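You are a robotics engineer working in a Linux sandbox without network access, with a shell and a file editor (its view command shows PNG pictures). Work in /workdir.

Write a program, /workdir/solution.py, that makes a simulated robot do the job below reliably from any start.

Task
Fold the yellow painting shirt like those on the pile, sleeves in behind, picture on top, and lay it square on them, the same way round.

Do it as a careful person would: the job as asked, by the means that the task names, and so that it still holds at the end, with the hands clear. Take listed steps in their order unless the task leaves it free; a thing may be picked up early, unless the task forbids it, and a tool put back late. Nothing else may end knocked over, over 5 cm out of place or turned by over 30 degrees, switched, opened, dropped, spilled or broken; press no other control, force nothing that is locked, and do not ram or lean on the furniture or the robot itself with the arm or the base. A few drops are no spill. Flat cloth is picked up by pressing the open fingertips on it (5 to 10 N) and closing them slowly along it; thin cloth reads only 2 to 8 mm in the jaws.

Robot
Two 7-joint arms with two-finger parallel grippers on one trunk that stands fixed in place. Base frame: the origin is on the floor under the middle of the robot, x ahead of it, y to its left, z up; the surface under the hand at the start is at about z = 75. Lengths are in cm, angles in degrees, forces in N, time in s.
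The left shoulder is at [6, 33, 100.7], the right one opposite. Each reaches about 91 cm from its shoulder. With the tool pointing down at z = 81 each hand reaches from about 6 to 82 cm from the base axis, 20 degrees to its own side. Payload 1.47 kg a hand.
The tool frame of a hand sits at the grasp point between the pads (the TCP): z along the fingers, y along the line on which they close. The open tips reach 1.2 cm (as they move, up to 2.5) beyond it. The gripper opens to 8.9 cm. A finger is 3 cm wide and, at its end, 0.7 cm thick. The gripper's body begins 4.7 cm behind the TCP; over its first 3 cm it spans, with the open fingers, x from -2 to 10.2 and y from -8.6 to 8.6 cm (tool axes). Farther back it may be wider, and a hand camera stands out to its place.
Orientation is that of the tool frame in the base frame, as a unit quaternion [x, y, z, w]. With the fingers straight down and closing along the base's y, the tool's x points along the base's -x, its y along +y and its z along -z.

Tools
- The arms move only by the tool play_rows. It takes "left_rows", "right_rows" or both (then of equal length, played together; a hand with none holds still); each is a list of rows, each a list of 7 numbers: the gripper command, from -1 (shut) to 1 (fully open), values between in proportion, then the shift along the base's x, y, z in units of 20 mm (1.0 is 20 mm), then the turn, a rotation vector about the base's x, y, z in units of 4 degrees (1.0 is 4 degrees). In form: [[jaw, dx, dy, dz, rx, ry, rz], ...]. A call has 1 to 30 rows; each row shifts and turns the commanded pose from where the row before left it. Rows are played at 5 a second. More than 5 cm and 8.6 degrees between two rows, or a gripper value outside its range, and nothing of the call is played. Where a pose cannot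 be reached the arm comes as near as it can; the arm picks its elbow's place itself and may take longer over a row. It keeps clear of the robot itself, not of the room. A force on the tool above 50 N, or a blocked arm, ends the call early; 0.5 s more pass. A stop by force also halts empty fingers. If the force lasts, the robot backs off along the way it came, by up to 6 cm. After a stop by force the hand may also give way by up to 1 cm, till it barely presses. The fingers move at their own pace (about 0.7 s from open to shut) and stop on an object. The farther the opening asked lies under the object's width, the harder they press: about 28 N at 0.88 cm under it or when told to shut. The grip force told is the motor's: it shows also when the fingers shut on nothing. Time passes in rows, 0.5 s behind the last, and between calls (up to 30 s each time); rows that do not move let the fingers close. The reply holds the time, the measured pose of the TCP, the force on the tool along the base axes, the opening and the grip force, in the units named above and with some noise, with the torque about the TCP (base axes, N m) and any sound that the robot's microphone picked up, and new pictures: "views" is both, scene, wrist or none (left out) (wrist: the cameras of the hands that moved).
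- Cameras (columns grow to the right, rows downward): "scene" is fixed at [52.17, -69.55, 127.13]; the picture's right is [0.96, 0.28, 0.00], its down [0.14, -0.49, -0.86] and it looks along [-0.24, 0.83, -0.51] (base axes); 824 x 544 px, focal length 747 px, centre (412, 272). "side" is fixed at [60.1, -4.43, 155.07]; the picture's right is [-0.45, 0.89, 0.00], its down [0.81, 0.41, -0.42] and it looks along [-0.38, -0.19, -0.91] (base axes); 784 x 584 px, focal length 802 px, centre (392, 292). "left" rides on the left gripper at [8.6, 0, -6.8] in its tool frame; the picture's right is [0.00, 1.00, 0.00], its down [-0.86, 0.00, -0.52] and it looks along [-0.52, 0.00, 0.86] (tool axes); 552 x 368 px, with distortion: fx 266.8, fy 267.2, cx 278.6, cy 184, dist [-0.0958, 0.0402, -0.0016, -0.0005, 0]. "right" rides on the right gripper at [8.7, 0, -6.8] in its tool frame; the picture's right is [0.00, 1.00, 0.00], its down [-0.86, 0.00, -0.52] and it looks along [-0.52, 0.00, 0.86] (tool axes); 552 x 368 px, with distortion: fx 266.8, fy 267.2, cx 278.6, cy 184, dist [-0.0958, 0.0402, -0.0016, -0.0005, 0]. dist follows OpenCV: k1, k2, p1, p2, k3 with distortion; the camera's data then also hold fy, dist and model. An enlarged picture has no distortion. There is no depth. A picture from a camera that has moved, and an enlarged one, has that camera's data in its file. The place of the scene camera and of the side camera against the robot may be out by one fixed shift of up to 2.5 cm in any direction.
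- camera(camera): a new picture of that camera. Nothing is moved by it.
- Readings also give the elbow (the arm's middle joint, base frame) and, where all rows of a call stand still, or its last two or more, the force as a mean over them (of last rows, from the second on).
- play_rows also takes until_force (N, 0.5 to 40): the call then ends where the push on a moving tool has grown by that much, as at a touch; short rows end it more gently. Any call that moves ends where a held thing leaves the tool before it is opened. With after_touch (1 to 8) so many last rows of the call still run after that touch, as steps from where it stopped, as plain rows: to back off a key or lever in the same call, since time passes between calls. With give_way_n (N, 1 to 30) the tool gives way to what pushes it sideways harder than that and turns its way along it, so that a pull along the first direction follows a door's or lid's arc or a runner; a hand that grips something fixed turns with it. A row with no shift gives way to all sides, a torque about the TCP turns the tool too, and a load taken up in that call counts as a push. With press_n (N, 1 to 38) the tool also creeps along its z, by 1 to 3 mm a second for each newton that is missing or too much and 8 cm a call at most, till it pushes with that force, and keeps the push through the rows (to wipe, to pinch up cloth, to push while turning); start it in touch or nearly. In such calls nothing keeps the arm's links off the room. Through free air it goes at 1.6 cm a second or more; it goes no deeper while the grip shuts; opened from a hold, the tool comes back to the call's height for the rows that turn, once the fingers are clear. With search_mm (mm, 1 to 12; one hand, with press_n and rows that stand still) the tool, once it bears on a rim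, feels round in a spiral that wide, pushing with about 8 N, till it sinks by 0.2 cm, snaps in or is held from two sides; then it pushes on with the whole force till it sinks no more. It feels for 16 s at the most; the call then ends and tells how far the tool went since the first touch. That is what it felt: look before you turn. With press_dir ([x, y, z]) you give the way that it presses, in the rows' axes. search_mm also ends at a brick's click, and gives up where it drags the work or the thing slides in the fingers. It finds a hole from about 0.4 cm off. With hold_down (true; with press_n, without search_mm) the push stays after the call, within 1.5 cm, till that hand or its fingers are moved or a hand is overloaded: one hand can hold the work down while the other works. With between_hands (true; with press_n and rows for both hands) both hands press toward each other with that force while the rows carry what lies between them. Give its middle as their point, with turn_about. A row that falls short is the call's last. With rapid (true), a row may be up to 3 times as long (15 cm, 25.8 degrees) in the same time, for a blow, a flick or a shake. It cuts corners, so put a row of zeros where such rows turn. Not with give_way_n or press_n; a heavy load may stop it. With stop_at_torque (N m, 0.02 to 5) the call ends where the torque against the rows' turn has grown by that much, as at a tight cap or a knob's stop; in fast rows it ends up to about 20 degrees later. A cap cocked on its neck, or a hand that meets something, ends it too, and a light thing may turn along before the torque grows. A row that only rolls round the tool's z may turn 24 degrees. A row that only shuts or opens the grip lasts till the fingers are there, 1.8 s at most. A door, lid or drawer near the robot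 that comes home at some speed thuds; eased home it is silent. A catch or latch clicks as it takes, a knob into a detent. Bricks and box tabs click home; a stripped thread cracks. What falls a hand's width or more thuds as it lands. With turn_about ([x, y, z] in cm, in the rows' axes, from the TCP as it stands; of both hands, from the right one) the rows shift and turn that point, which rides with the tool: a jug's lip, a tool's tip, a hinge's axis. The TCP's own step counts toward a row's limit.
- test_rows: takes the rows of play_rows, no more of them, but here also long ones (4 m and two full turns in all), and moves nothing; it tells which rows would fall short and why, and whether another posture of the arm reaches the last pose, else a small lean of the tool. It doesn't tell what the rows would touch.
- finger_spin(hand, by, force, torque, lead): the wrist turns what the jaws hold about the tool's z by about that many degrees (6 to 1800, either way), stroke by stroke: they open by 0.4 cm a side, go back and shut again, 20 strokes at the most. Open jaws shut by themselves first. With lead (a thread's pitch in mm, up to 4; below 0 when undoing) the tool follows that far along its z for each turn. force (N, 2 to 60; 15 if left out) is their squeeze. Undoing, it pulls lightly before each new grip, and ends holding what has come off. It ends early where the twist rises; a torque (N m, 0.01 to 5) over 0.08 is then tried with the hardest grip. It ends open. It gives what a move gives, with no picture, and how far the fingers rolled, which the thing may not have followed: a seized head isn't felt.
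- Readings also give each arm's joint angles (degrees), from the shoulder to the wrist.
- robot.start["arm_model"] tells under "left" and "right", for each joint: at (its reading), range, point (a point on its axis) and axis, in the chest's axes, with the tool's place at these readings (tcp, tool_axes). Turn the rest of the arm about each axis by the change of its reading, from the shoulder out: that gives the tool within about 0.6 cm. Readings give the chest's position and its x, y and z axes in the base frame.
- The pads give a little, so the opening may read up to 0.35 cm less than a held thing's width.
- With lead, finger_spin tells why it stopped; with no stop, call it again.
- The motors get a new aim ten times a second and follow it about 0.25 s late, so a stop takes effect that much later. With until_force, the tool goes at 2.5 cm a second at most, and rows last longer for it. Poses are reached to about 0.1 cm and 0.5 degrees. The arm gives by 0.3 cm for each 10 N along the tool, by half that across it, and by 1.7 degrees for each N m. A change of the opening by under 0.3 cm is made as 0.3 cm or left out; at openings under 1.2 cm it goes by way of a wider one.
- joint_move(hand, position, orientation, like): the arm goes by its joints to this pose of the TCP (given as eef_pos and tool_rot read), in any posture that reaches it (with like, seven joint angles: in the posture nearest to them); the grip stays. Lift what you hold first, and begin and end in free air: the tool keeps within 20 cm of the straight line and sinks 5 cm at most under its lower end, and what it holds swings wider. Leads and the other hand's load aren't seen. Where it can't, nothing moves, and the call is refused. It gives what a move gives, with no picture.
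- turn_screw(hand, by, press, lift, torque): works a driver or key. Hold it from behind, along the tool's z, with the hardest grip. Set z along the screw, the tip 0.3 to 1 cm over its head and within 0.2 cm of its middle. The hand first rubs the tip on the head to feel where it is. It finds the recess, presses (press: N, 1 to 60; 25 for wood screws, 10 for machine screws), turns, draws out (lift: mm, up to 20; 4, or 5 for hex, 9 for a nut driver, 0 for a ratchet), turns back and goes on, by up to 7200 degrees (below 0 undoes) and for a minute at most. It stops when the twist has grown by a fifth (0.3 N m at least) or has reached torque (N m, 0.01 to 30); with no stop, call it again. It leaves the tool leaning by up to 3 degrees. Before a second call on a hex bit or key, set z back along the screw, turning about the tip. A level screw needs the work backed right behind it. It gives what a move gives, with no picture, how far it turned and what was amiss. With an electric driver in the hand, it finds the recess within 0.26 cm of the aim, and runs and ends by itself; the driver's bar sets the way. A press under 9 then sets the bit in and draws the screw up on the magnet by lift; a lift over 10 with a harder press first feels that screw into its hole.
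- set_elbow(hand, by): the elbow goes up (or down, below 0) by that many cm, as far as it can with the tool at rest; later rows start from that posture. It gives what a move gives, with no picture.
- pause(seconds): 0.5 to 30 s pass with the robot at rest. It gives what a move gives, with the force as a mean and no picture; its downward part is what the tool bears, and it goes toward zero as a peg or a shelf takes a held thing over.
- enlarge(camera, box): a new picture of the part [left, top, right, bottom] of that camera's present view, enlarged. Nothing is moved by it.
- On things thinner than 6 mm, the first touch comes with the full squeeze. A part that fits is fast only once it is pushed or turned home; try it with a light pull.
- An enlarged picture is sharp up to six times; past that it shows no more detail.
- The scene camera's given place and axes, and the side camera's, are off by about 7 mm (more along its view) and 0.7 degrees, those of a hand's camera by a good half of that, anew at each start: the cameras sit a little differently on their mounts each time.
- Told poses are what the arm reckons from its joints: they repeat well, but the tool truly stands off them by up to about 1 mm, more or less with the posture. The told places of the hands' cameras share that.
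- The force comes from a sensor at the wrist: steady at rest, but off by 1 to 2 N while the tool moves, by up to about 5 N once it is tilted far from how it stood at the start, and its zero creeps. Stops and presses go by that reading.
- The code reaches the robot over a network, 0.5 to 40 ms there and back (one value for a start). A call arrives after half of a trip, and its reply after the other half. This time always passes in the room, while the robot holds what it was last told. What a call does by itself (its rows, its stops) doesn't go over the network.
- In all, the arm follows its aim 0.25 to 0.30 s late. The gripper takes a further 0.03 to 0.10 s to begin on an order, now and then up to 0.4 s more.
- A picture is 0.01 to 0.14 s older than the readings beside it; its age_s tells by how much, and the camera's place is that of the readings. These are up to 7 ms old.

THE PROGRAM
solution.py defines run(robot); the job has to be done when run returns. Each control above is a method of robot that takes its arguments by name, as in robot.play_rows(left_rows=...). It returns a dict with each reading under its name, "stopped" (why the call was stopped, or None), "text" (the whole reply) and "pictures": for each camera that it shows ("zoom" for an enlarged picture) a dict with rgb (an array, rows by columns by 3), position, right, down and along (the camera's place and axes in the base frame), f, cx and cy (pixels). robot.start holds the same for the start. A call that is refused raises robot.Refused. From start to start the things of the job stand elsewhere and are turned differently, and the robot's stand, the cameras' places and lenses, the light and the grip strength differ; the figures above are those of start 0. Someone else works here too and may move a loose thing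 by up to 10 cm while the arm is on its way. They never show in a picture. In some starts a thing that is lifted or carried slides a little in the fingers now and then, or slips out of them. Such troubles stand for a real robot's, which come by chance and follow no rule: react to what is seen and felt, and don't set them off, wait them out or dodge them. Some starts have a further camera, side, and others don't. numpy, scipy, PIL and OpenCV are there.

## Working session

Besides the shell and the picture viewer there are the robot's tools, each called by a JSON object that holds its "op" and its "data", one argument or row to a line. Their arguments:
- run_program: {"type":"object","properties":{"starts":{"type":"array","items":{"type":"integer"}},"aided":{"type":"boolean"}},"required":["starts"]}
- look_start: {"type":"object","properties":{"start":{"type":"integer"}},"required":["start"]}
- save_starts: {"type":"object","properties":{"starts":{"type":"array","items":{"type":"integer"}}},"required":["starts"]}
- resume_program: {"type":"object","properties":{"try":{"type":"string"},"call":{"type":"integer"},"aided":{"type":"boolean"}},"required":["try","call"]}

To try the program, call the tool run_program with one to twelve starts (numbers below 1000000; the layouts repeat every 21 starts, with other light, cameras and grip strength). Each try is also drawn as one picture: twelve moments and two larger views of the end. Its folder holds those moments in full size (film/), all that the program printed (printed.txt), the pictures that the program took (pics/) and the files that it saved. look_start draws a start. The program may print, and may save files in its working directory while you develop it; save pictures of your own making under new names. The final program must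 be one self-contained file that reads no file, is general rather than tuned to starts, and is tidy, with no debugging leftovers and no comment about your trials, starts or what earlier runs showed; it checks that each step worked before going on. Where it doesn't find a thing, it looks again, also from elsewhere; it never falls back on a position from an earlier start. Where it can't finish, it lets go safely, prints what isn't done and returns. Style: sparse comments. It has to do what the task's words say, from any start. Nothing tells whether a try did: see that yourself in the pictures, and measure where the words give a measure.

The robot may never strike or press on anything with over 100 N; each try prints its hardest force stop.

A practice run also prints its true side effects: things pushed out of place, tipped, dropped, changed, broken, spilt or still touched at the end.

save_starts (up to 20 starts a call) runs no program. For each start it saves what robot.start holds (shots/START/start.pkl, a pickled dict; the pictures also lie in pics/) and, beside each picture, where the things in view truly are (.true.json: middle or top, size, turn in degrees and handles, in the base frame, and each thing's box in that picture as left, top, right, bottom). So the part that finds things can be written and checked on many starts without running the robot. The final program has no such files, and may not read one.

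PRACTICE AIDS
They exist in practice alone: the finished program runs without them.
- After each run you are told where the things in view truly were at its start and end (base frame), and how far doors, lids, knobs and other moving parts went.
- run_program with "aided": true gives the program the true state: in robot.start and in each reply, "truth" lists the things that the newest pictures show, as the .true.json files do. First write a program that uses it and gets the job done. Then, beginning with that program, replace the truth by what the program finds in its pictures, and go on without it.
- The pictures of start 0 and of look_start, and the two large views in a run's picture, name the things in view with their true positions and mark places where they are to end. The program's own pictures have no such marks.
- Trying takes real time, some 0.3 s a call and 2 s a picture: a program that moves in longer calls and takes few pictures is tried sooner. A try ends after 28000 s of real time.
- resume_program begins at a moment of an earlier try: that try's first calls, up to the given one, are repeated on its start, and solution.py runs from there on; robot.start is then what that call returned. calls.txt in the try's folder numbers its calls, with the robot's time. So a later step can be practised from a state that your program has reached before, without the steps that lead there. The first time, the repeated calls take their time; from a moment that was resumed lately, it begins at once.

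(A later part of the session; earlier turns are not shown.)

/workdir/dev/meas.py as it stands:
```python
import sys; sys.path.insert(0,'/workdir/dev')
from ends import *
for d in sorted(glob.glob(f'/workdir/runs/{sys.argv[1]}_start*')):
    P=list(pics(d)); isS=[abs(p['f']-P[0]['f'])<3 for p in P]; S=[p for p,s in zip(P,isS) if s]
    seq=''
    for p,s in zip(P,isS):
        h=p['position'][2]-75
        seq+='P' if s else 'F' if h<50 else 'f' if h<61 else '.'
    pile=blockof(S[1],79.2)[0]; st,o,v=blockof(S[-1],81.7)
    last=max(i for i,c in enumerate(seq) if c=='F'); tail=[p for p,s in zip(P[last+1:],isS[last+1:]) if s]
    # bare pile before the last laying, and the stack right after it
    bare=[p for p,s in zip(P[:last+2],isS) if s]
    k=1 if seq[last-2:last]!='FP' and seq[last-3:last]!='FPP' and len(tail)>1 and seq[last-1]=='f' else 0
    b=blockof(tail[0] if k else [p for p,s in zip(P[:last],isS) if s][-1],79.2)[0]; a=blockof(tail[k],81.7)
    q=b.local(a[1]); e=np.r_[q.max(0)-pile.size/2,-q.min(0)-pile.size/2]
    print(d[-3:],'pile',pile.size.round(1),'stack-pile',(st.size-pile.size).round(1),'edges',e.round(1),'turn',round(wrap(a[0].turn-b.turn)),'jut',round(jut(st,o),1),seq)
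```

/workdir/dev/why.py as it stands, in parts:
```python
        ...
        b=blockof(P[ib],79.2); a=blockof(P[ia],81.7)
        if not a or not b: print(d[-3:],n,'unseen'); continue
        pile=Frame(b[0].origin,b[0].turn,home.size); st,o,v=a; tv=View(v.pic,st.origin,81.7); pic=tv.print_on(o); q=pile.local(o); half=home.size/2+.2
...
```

{"op": "run_program", "data": {
  "starts": [127,130,416,417,70001,70013,123456,250007,333333,500011,777770,900019]
}}

```text
start 127: the program ran to its end; ended at 670 s after 284 calls; force stops 0; side effects: none; picture: runs/073_start127/film.png
truly, at the start (base frame, cm): yellow painting shirt middle [50.0, -8.1, 77.6], its own corners (two of the hem, then the upper outer ends) [[51.8, -8.5, 75.1], [47.6, -3.3, 75.1], [44.9, 0.0, 75.5], [57.5, -14.4, 75.1]], the middle of its top edge [48.3, 3.3, 75.1], 24% lying open; folded painting shirt middle [37.6, -41.8, 78.1], turned -69.0 degrees; folded painting shirt middle [38.4, -41.0, 76.0], turned -72.0 degrees
truly, at the end (base frame, cm): yellow painting shirt middle [36.2, -42.1, 80.6], its own corners (two of the hem, then the upper outer ends) [[45.2, -36.1, 79.6], [46.0, -42.9, 79.6], [40.7, -44.9, 80.5], [37.3, -38.2, 81.2]], the middle of its top edge [46.5, -37.7, 79.5], 26% lying open; folded painting shirt middle [37.6, -41.8, 78.1], turned -69.0 degrees; folded painting shirt middle [38.4, -41.0, 76.0], turned -72.0 degrees

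start 130: the program ran to its end; ended at 623 s after 269 calls; force stops 0; side effects: none; picture: runs/073_start130/film.png
truly, at the start (base frame, cm): yellow painting shirt middle [57.9, -21.3, 77.6], its own corners (two of the hem, then the upper outer ends) [[59.5, -22.3, 75.1], [57.3, -16.0, 75.1], [55.8, -12.0, 75.5], [63.0, -29.8, 75.1]], the middle of its top edge [60.1, -10.0, 75.1], 24% lying open; folded painting shirt middle [46.8, -56.5, 78.1], turned -83.0 degrees; folded painting shirt middle [48.0, -55.6, 76.0], turned -86.0 degrees
truly, at the end (base frame, cm): yellow painting shirt middle [46.6, -58.1, 80.6], its own corners (two of the hem, then the upper outer ends) [[55.9, -54.0, 80.8], [52.8, -62.1, 80.0], [52.9, -58.3, 80.8], [48.7, -54.4, 80.3]], the middle of its top edge [58.3, -57.2, 79.2], 29% lying open; folded painting shirt middle [47.0, -56.8, 78.1], turned -87.0 degrees; folded painting shirt middle [48.2, -56.3, 76.0], turned -88.0 degrees

start 416: the program ran to its end; ended at 382 s after 180 calls; force stops 0; side effects: none; picture: runs/073_start416/film.png
truly, at the start (base frame, cm): yellow painting shirt middle [54.3, -10.6, 77.6], its own corners (two of the hem, then the upper outer ends) [[56.0, -11.2, 75.1], [52.5, -5.5, 75.1], [50.3, -1.9, 75.5], [61.0, -17.8, 75.1]], the middle of its top edge [54.0, 0.9, 75.1], 24% lying open; folded painting shirt middle [48.2, -43.4, 78.1], turned -82.0 degrees; folded painting shirt middle [49.4, -42.4, 76.0], turned -85.0 degrees
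truly, at the end (base frame, cm): yellow painting shirt middle [46.8, -45.6, 80.4], its own corners (two of the hem, then the upper outer ends) [[54.7, -40.7, 79.7], [57.6, -50.0, 79.6], [50.9, -48.8, 80.2], [50.6, -41.5, 80.7]], the middle of its top edge [57.7, -44.6, 79.3], 29% lying open; folded painting shirt middle [48.1, -44.4, 78.1], turned -85.0 degrees; folded painting shirt middle [49.2, -43.9, 76.0], turned -86.0 degrees

start 417: the program ran to its end; ended at 973 s after 435 calls; force stops 0; side effects: none; picture: runs/073_start417/film.png
truly, at the start (base frame, cm): yellow painting shirt middle [59.8, -12.2, 77.6], its own corners (two of the hem, then the upper outer ends) [[61.7, -12.5, 75.1], [57.2, -7.6, 75.1], [54.3, -4.5, 75.5], [67.8, -18.0, 75.1]], the middle of its top edge [57.4, -1.0, 75.1], 24% lying open; folded painting shirt middle [50.5, -45.3, 78.1], turned -92.0 degrees; folded painting shirt middle [51.5, -45.2, 76.0], turned -95.0 degrees
truly, at the end (base frame, cm): yellow painting shirt middle [49.1, -46.4, 80.6], its own corners (two of the hem, then the upper outer ends) [[60.7, -42.8, 79.3], [55.0, -52.7, 80.4], [50.3, -47.9, 80.1], [51.3, -50.1, 80.9]], the middle of its top edge [59.8, -48.7, 79.3], 26% lying open; folded painting shirt middle [50.4, -45.6, 78.1], turned -97.0 degrees; folded painting shirt middle [51.3, -46.0, 76.0], turned -97.0 degrees

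start 70001: the program ran to its end; ended at 385 s after 179 calls; force stops 0; side effects: none; picture: runs/073_start70001/film.png
truly, at the start (base frame, cm): yellow painting shirt middle [38.5, -8.7, 77.6], its own corners (two of the hem, then the upper outer ends) [[39.9, -10.1, 75.1], [39.1, -3.4, 75.1], [38.5, 0.8, 75.5], [41.7, -18.1, 75.1]], the middle of its top edge [43.1, 1.8, 75.1], 24% lying open; folded painting shirt middle [48.8, -54.3, 78.1], turned -96.0 degrees; folded painting shirt middle [49.8, -54.6, 76.0], turned -99.0 degrees
truly, at the end (base frame, cm): yellow painting shirt middle [47.5, -54.2, 80.5], its own corners (two of the hem, then the upper outer ends) [[58.6, -52.9, 79.8], [56.5, -60.2, 79.9], [50.5, -58.5, 80.4], [52.7, -49.1, 80.6]], the middle of its top edge [58.3, -55.2, 79.8], 26% lying open; folded painting shirt middle [49.1, -54.4, 78.1], turned -97.0 degrees; folded painting shirt middle [49.9, -54.9, 76.0], turned -98.0 degrees

start 70013: the program ran to its end; ended at 2461 s after 1238 calls; force stops 1, the hardest at 50 N; side effects: none; picture: runs/073_start70013/film.png
truly, at the start (base frame, cm): yellow painting shirt middle [45.9, 4.6, 77.6], its own corners (two of the hem, then the upper outer ends) [[47.5, 3.6, 75.1], [45.3, 9.9, 75.1], [44.0, 13.9, 75.5], [50.8, -4.0, 75.1]], the middle of its top edge [48.3, 15.8, 75.1], 24% lying open; folded painting shirt middle [46.5, -22.1, 78.1], turned -59.0 degrees; folded painting shirt middle [47.0, -21.6, 76.0], turned -61.0 degrees
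truly, at the end (base frame, cm): yellow painting shirt middle [44.2, -21.7, 80.5], its own corners (two of the hem, then the upper outer ends) [[46.3, -9.0, 75.8], [50.9, -25.2, 80.3], [48.8, -22.2, 80.4], [45.2, -16.1, 80.4]], the middle of its top edge [55.9, -17.2, 79.4], 31% lying open; folded painting shirt middle [46.5, -21.5, 78.1], turned -64.0 degrees; folded painting shirt middle [47.4, -21.8, 76.0], turned -64.0 degrees

start 123456: the program ran to its end; ended at 892 s after 418 calls; force stops 0; side effects: none; picture: runs/073_start123456/film.png
truly, at the start (base frame, cm): yellow painting shirt middle [59.8, -12.2, 77.6], its own corners (two of the hem, then the upper outer ends) [[61.7, -12.5, 75.1], [57.2, -7.6, 75.1], [54.3, -4.5, 75.5], [67.8, -18.0, 75.1]], the middle of its top edge [57.4, -1.0, 75.1], 24% lying open; folded painting shirt middle [50.5, -45.3, 78.1], turned -92.0 degrees; folded painting shirt middle [51.5, -45.2, 76.0], turned -95.0 degrees
truly, at the end (base frame, cm): yellow painting shirt middle [49.5, -47.1, 80.5], its own corners (two of the hem, then the upper outer ends) [[60.3, -41.4, 80.0], [58.2, -52.7, 79.8], [52.1, -41.9, 80.5], [50.7, -46.9, 79.6]], the middle of its top edge [60.3, -49.5, 79.4], 27% lying open; folded painting shirt middle [50.8, -46.2, 78.1], turned -94.0 degrees; folded painting shirt middle [51.6, -46.4, 76.0], turned -95.0 degrees

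start 250007: the program ran to its end; ended at 1845 s after 849 calls; force stops 0; side effects: none; picture: runs/073_start250007/film.png
truly, at the start (base frame, cm): yellow painting shirt middle [65.2, -19.7, 77.6], its own corners (two of the hem, then the upper outer ends) [[66.7, -20.9, 75.1], [65.4, -14.3, 75.1], [64.6, -10.2, 75.5], [69.0, -28.8, 75.1]], the middle of its top edge [69.1, -8.8, 75.1], 24% lying open; folded painting shirt middle [53.4, -51.9, 78.1], turned -82.0 degrees; folded painting shirt middle [54.5, -50.9, 76.0], turned -85.0 degrees
truly, at the end (base frame, cm): yellow painting shirt middle [51.2, -53.8, 80.5], its own corners (two of the hem, then the upper outer ends) [[61.6, -46.8, 79.3], [59.8, -57.9, 80.0], [53.3, -49.9, 81.3], [55.0, -57.3, 80.1]], the middle of its top edge [62.3, -54.4, 79.3], 27% lying open; folded painting shirt middle [53.5, -52.4, 78.1], turned -86.0 degrees; folded painting shirt middle [54.6, -51.9, 76.0], turned -86.0 degrees

start 333333: the program ran to its end; ended at 1198 s after 548 calls; force stops 0; side effects: none; picture: runs/073_start333333/film.png
truly, at the start (base frame, cm): yellow painting shirt middle [46.1, -20.8, 77.6], its own corners (two of the hem, then the upper outer ends) [[47.7, -21.8, 75.1], [45.5, -15.5, 75.1], [44.0, -11.6, 75.5], [51.2, -29.3, 75.1]], the middle of its top edge [48.2, -9.5, 75.1], 24% lying open; folded painting shirt middle [36.0, -58.2, 78.1], turned -95.0 degrees; folded painting shirt middle [37.0, -58.4, 76.0], turned -98.0 degrees
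truly, at the end (base frame, cm): yellow painting shirt middle [33.9, -58.9, 80.3], its own corners (two of the hem, then the upper outer ends) [[42.2, -52.9, 79.5], [41.1, -64.6, 79.6], [38.1, -63.5, 80.3], [37.8, -56.8, 79.7]], the middle of its top edge [47.0, -58.7, 79.3], 31% lying open; folded painting shirt middle [35.6, -58.6, 78.1], turned -94.0 degrees; folded painting shirt middle [36.2, -58.9, 76.0], turned -96.0 degrees

start 500011: the program ran to its end; ended at 705 s after 328 calls; force stops 0; side effects: none; picture: runs/073_start500011/film.png
truly, at the start (base frame, cm): yellow painting shirt middle [50.0, -8.1, 77.6], its own corners (two of the hem, then the upper outer ends) [[51.8, -8.5, 75.1], [47.6, -3.3, 75.1], [44.9, 0.0, 75.5], [57.5, -14.4, 75.1]], the middle of its top edge [48.3, 3.3, 75.1], 24% lying open; folded painting shirt middle [37.6, -41.8, 78.1], turned -69.0 degrees; folded painting shirt middle [38.4, -40.9, 76.0], turned -72.0 degrees
truly, at the end (base frame, cm): yellow painting shirt middle [35.4, -42.0, 80.5], its own corners (two of the hem, then the upper outer ends) [[43.2, -34.1, 80.9], [44.2, -39.9, 80.9], [38.9, -43.3, 81.2], [37.7, -37.8, 80.1]], the middle of its top edge [45.5, -38.5, 80.3], 25% lying open; folded painting shirt middle [37.4, -41.3, 78.1], turned -71.0 degrees; folded painting shirt middle [38.3, -40.4, 76.0], turned -73.0 degrees

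start 777770: the program ran to its end; ended at 363 s after 166 calls; force stops 0; side effects: none; picture: runs/073_start777770/film.png
truly, at the start (base frame, cm): yellow painting shirt middle [62.7, -1.0, 77.6], its own corners (two of the hem, then the upper outer ends) [[64.2, -2.1, 75.1], [62.5, 4.3, 75.1], [61.3, 8.4, 75.5], [67.1, -9.9, 75.1]], the middle of its top edge [65.7, 10.1, 75.1], 24% lying open; folded painting shirt middle [63.0, -31.0, 78.1], turned -73.0 degrees; folded painting shirt middle [63.9, -29.9, 76.0], turned -75.0 degrees
truly, at the end (base frame, cm): yellow painting shirt middle [62.1, -32.4, 80.6], its own corners (two of the hem, then the upper outer ends) [[70.2, -25.2, 79.6], [69.5, -36.2, 80.6], [64.4, -26.1, 81.4], [66.4, -35.4, 80.7]], the middle of its top edge [73.7, -30.1, 79.4], 28% lying open; folded painting shirt middle [63.0, -31.9, 78.1], turned -75.0 degrees

start 900019: the program ran to its end; ended at 348 s after 160 calls; force stops 0; side effects: none; picture: runs/073_start900019/film.png
truly, at the start (base frame, cm): yellow painting shirt middle [50.0, -8.1, 77.6], its own corners (two of the hem, then the upper outer ends) [[51.8, -8.5, 75.1], [47.6, -3.3, 75.1], [44.9, 0.0, 75.5], [57.5, -14.4, 75.1]], the middle of its top edge [48.3, 3.3, 75.1], 24% lying open; folded painting shirt middle [37.6, -41.8, 78.1], turned -69.0 degrees; folded painting shirt middle [38.4, -40.9, 76.0], turned -72.0 degrees
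truly, at the end (base frame, cm): yellow painting shirt middle [34.5, -42.6, 80.6], its own corners (two of the hem, then the upper outer ends) [[41.4, -37.7, 79.5], [42.1, -43.5, 80.2], [40.4, -37.8, 81.4], [36.0, -38.3, 80.2]], the middle of its top edge [45.6, -38.2, 79.3], 27% lying open; folded painting shirt middle [37.5, -41.9, 78.1], turned -69.0 degrees; folded painting shirt middle [38.3, -41.0, 76.0], turned -72.0 degrees
```

```bash
cd /workdir; for d in runs/073_start*; do echo "${d##*start}: $(cat $d/printed.txt | head -2)"; done; sed -i "s/print(d\[-3:\],/print(d.split('start')[-1],/" dev/meas.py dev/why.py; python3 dev/meas.py 073; python3 dev/why.py 073; python3 dev/ends.py 073 ends 6 300
```

```text
123456: 
127: 
130: 
250007: 
333333: 
416: 
417: 
500011: 
70001: 
70013: 
777770: 
900019: 
123456 pile [22.3 18.4] stack-pile [0.2 1.4] edges [ 0.2 -0.   0.3  0.8] turn -5 jut 0.4 PP...........ffffFPPFP.PP......P.........ffffFPPFPPP
127 pile [22.2 18.4] stack-pile [0.3 0.1] edges [-0.1  0.2  0.1  0. ] turn -1 jut 0.2 PP.......................ffffFPP
130 pile [22.5 18.9] stack-pile [0.6 1.8] edges [ 0.7  0.3 -0.3  0.7] turn 1 jut 0.4 PP.......P............ffffFPPFPPP
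250007 pile [22.3 18.4] stack-pile [1.  0.7] edges [-0.9 -0.4  1.6  0.4] turn -2 jut 0.3 PP...........ffffFPPFP.PP.............ffffFPPFP.PP...........ffffFPPFP.PP.................ffffFPPFPPP
333333 pile [23.  18.9] stack-pile [2.2 1.9] edges [1.  1.1 1.  0.9] turn 3 jut 1.0 PP...........ffffFPPFP.PP......P..........P..........ffffFPPFPPPPP
416 pile [22.5 18.6] stack-pile [0.3 1.7] edges [-0.3  0.3  0.7  1.2] turn 2 jut 0.5 PP..........ffffFPPFPPP
417 pile [22.6 18.5] stack-pile [-0.4  0.8] edges [-0.6  0.5 -0.1 -0.2] turn 0 jut 0.3 PP.........ffffFPPFP.PP..................ffffFPPFPPP
500011 pile [22.  18.3] stack-pile [ 0.4 -0.1] edges [-0.6  0.1  0.7  0. ] turn 2 jut 0.3 PP..........ffffFPP.P...........ffffFPP
70001 pile [22.5 18.5] stack-pile [-0.6  0.3] edges [-0.9  1.   0.3 -0.7] turn 0 jut 0.2 PP..........ffffFPPFPPP
70013 pile [22.9 18.8] stack-pile [2.  2.1] edges [ 0.3  1.9  1.5 -0. ] turn 0 jut 0.9 PPP.........ffffFPP.P..........ffffFPP.P.........PPPP.PPPP.PPPPPP.PPPPPP.PPPPPP.PPPPPP.PPPPPP.PPPPPP.PPPPPP.PPPPPP.PPPPPP.P........ffffFPP.P..........ffffFPP.P...............ffffFPP
777770 pile [22.4 18.5] stack-pile [0.9 0.6] edges [0.8 0.2 0.6 0.6] turn -4 jut 0.4 PP.........ffffFPPFPPP
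900019 pile [22.4 18.5] stack-pile [ 1.3 -0.7] edges [-0.8 -0.3  2.  -0.6] turn -1 jut 0.2 PP..........ffffFPP
123456 0 1.04 col t 5 print [0.8 0.4] size [0.1 1.4] edges [-0.1 -0.1  0.2  1.4] col -2.6 fold [-0.9 -0.4]
123456 1 0.80 col t 2 print [ 0.5 -0.6] size [0.2 0.9] edges [ 0.  -0.2  0.1  0.6] col -2.0 fold [-0.9 -0.2]
127 0 0.64  t 21 print [0.9 0.6] size [0.3 0.1] edges [-0.3 -0.  -0.1 -0.2] col 1.6 fold [-0.1  0.1]
130 0 0.67  t 9 print [1.7 0.2] size [0.6 1.1] edges [ 0.5  0.1 -0.5  0.5] col -0.8 fold [-0.7  0.4]
250007 0 0.80 col t 22 print [ 1.2 -0.8] size [1.  1.6] edges [-0.1  0.2  0.4  0.8] col -2.0 fold [-0.7 -0. ]
250007 1 1.04 col t 24 print [ 0.8 -0.2] size [0.9 0.6] edges [ 0.2 -0.   0.4  0.9] col -2.6 fold [-1.1  0.1]
250007 2 0.89 wid,col t 23 print [-0.7  1. ] size [0.7 2.2] edges [-1.   1.5  1.2  0.1] col 2.0 fold [-1.   1.2]
250007 3 0.80 col t 22 print [-1. -1.] size [0.9 0.2] edges [-1.1 -0.6  1.4  0.2] col -2.0 fold [-1.3  0.2]
333333 0 0.85 pu t 14 print [ 2.1 -1.3] size [1.3 1.9] edges [ 0.9 -0.5 -0.   1.8] col -1.4 fold [-1.   0.1]
333333 1 0.85 len,wid t 10 print [1.8 0.1] size [2.1 2. ] edges [0.8 0.9 0.8 0.7] col 0.8 fold [-0.6  0.9]
416 0 0.72  t 11 print [ 0.1 -0.6] size [0.2 1.8] edges [-0.5  0.1  0.5  1. ] col 0.4 fold [-0.4  1.1]
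417 0 0.96 col t 2 print [ 1.1 -0.1] size [-0.1  1.8] edges [ 0.  -0.1 -0.1  1.3] col -2.4 fold [-0.5  0.1]
417 1 0.48  t 0 print [0.3 1.2] size [-0.6  0.5] edges [-0.8  0.3 -0.3 -0.4] col -1.2 fold [-0.9 -0.1]
500011 0 1.12 pu t 22 print [-2.8  0.2] size [ 1.3 -0.6] edges [-0.8 -0.3  1.5 -0.9] col 1.2 fold [ 0.3 -0.7]
500011 1 0.57  t 20 print [-1.4 -1. ] size [ 0.4 -0.1] edges [-0.8 -0.1  0.5 -0.2] col -0.8 fold [0.4 0.3]
70001 0 0.60  t 10 print [-0.3  1.5] size [-0.4  0.5] edges [-1.1  0.8  0.1 -0.9] col 1.2 fold [-0.  -0.1]
70013 0 0.52  t 32 print [0.  0.7] size [0.3 1.3] edges [-0.7  1.3  0.5 -0.7] col 0.6 fold [-0.9  0. ]
70013 1 1.04 wid t 32 print [ 0.4 -0.2] size [1.3 2.6] edges [-0.3  1.3  1.   0.8] col -0.6 fold [-0.6  0.3]
70013 2 0.82 wid t 28 print [ 0.4 -0.7] size [0.7 2.1] edges [-0.5  1.4  0.9  0.6] col 0.0 fold [-1.3  0.8]
70013 3 0.82 len,wid t 28 print [ 1.1 -0.8] size [2.1 1.9] edges [0.2 0.5 1.6 0.6] col -1.8 fold [-0.3  0.4]
70013 4 0.83 len,wid,jut t 27 print [ 1.  -0.4] size [2.  2.1] edges [ 0.1  1.7  1.3 -0.2] col -0.6 fold [-1.2  0.5]
777770 0 0.65  t 21 print [ 1.6 -0.1] size [1.  0.4] edges [0.6 0.  0.4 0.4] col -1.0 fold [-0.9  1. ]
900019 0 0.74  t 22 print [-0.7  0.4] size [ 1.3 -0.7] edges [-1.  -0.5  1.8 -0.8] col 0.2 fold [-0.8 -1.1]
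mean print [ 0.4 -0.1] [1.1 0.7] size [0.8 1.1] edges [-0.2  0.3  0.6  0.3] col -0.6
```

View /workdir/pics/a.png

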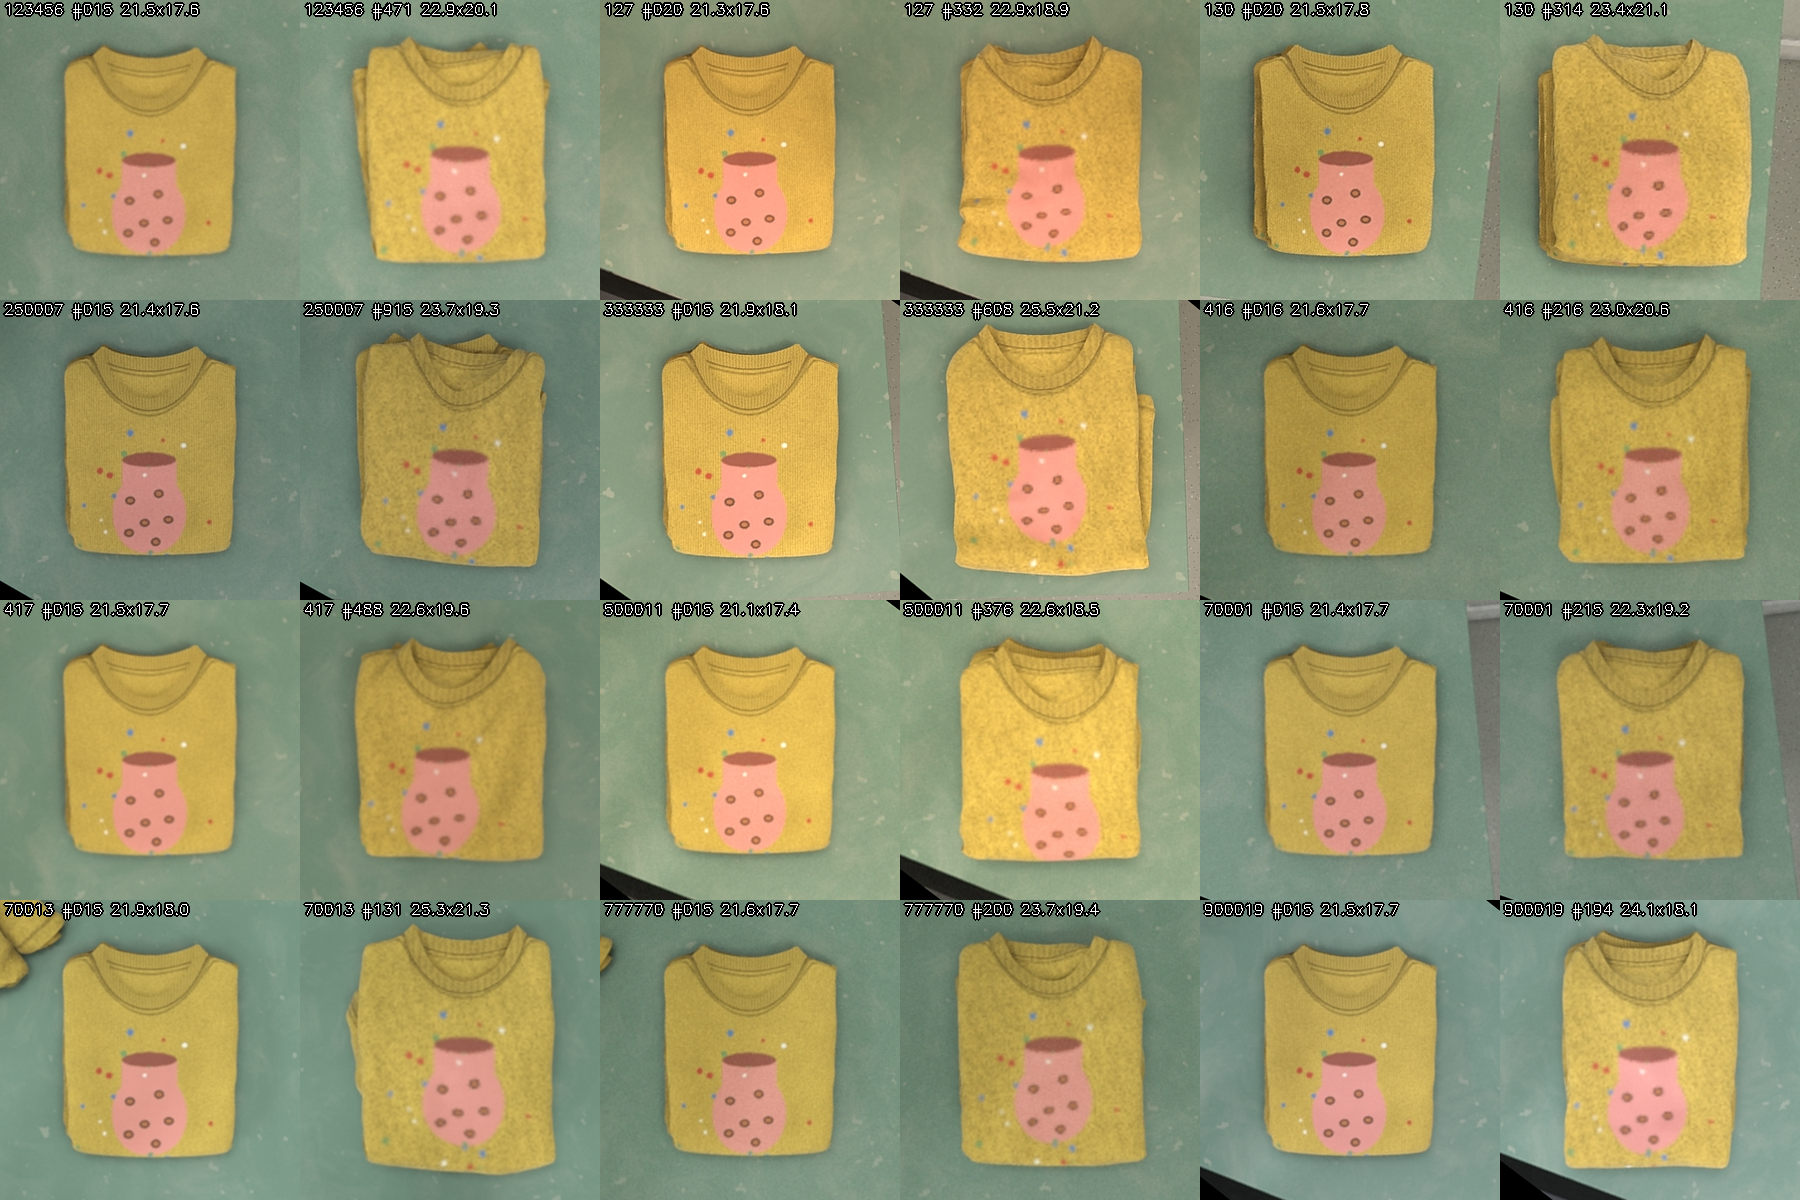

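View /workdir/runs/073_start70013/film.png

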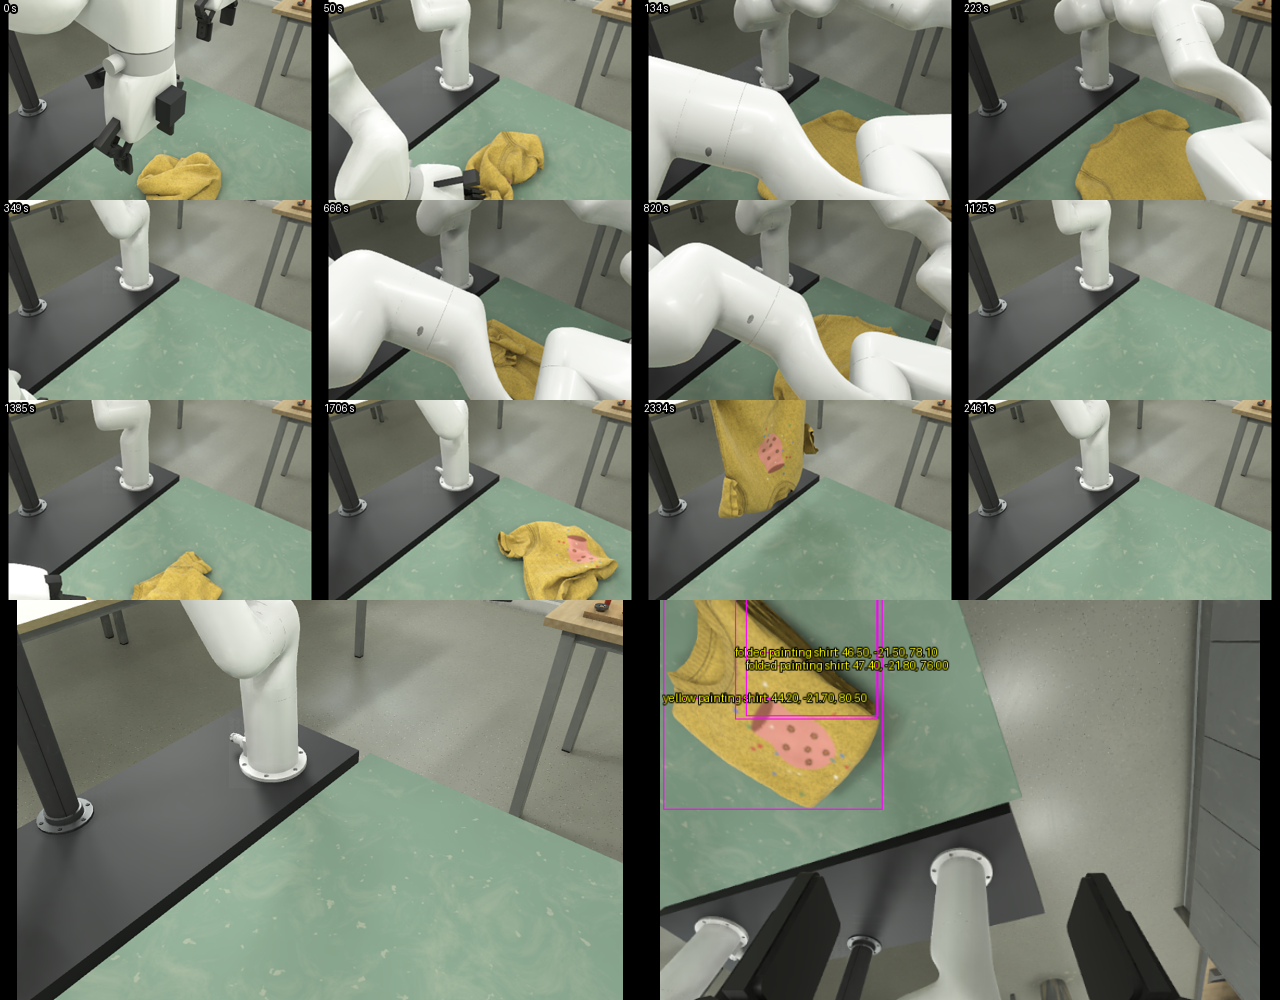

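```bash
cd /workdir; ls; ls dev | head -100; wc -l solution.py; cmp solution.py dev/final_071.py && echo same; ls runs | tail -15
```

```text
dev
pics
runs
shots
solution.py
start0
build.sh
col.py
core.py
core_old.py
core_v1.py
core_v2.py
core_v3.py
core_v4.py
core_v5.py
core_v6.py
core_v7.py
corn.py
cover.py
data.py
dbg.py
e1.py
e2.py
e3.py
e4.py
e5.py
ends.py
ex.sh
expo.pkl
expo.py
f1.py
f2.py
f3.py
f4.py
f5.py
f6.py
fin.py
final.sh
final_055.py
final_062.py
final_071.py
fj.py
flat.py
flat2.py
folds.py
g1.py
g2.py
g3.py
g4.py
gain.py
gain2.py
grid.py
hooks.py
job.py
job_v1.py
job_v2.py
job_v3.py
job_v4.py
job_v5.py
job_v6.py
job_v7.py
kin.py
lib.py
m8.py
m9.py
main.py
meas.py
miss.py
mock.py
mock2.py
neck.py
neck2.py
neck3.py
oldlib.py
plan3.py
pushes.py
ret.py
seq.py
sheet.py
show.py
snaps.py
stacks.py
sum.sh
t1.py
t2.py
t3.py
t4.py
t5.py
t6.py
t7.py
tab.py
tables.json
tl.sh
tru.py
v1.py
w1.py
why.py
zoomv.py
1205 solution.py
same
072_start414
072_start418
072_start419
073_start123456
073_start127
073_start130
073_start250007
073_start333333
073_start416
073_start417
073_start500011
073_start70001
073_start70013
073_start777770
073_start900019
```

```bash
cd /workdir; d=$(ls -d runs/073*70013); ls $d | head; cat $d/printed.txt | head -30; wc -l $d/calls.txt; head -5 $d/calls.txt; grep -n -i -E "force|stop" $d/calls.txt | head -20
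```

```text
calls.txt
film
film.png
pics
printed.txt
solution.py
1238 runs/073_start70013/calls.txt
1 0.1 s camera
2 0.1 s camera
3 3.2 s play_rows
4 3.2 s camera
5 3.3 s camera
```

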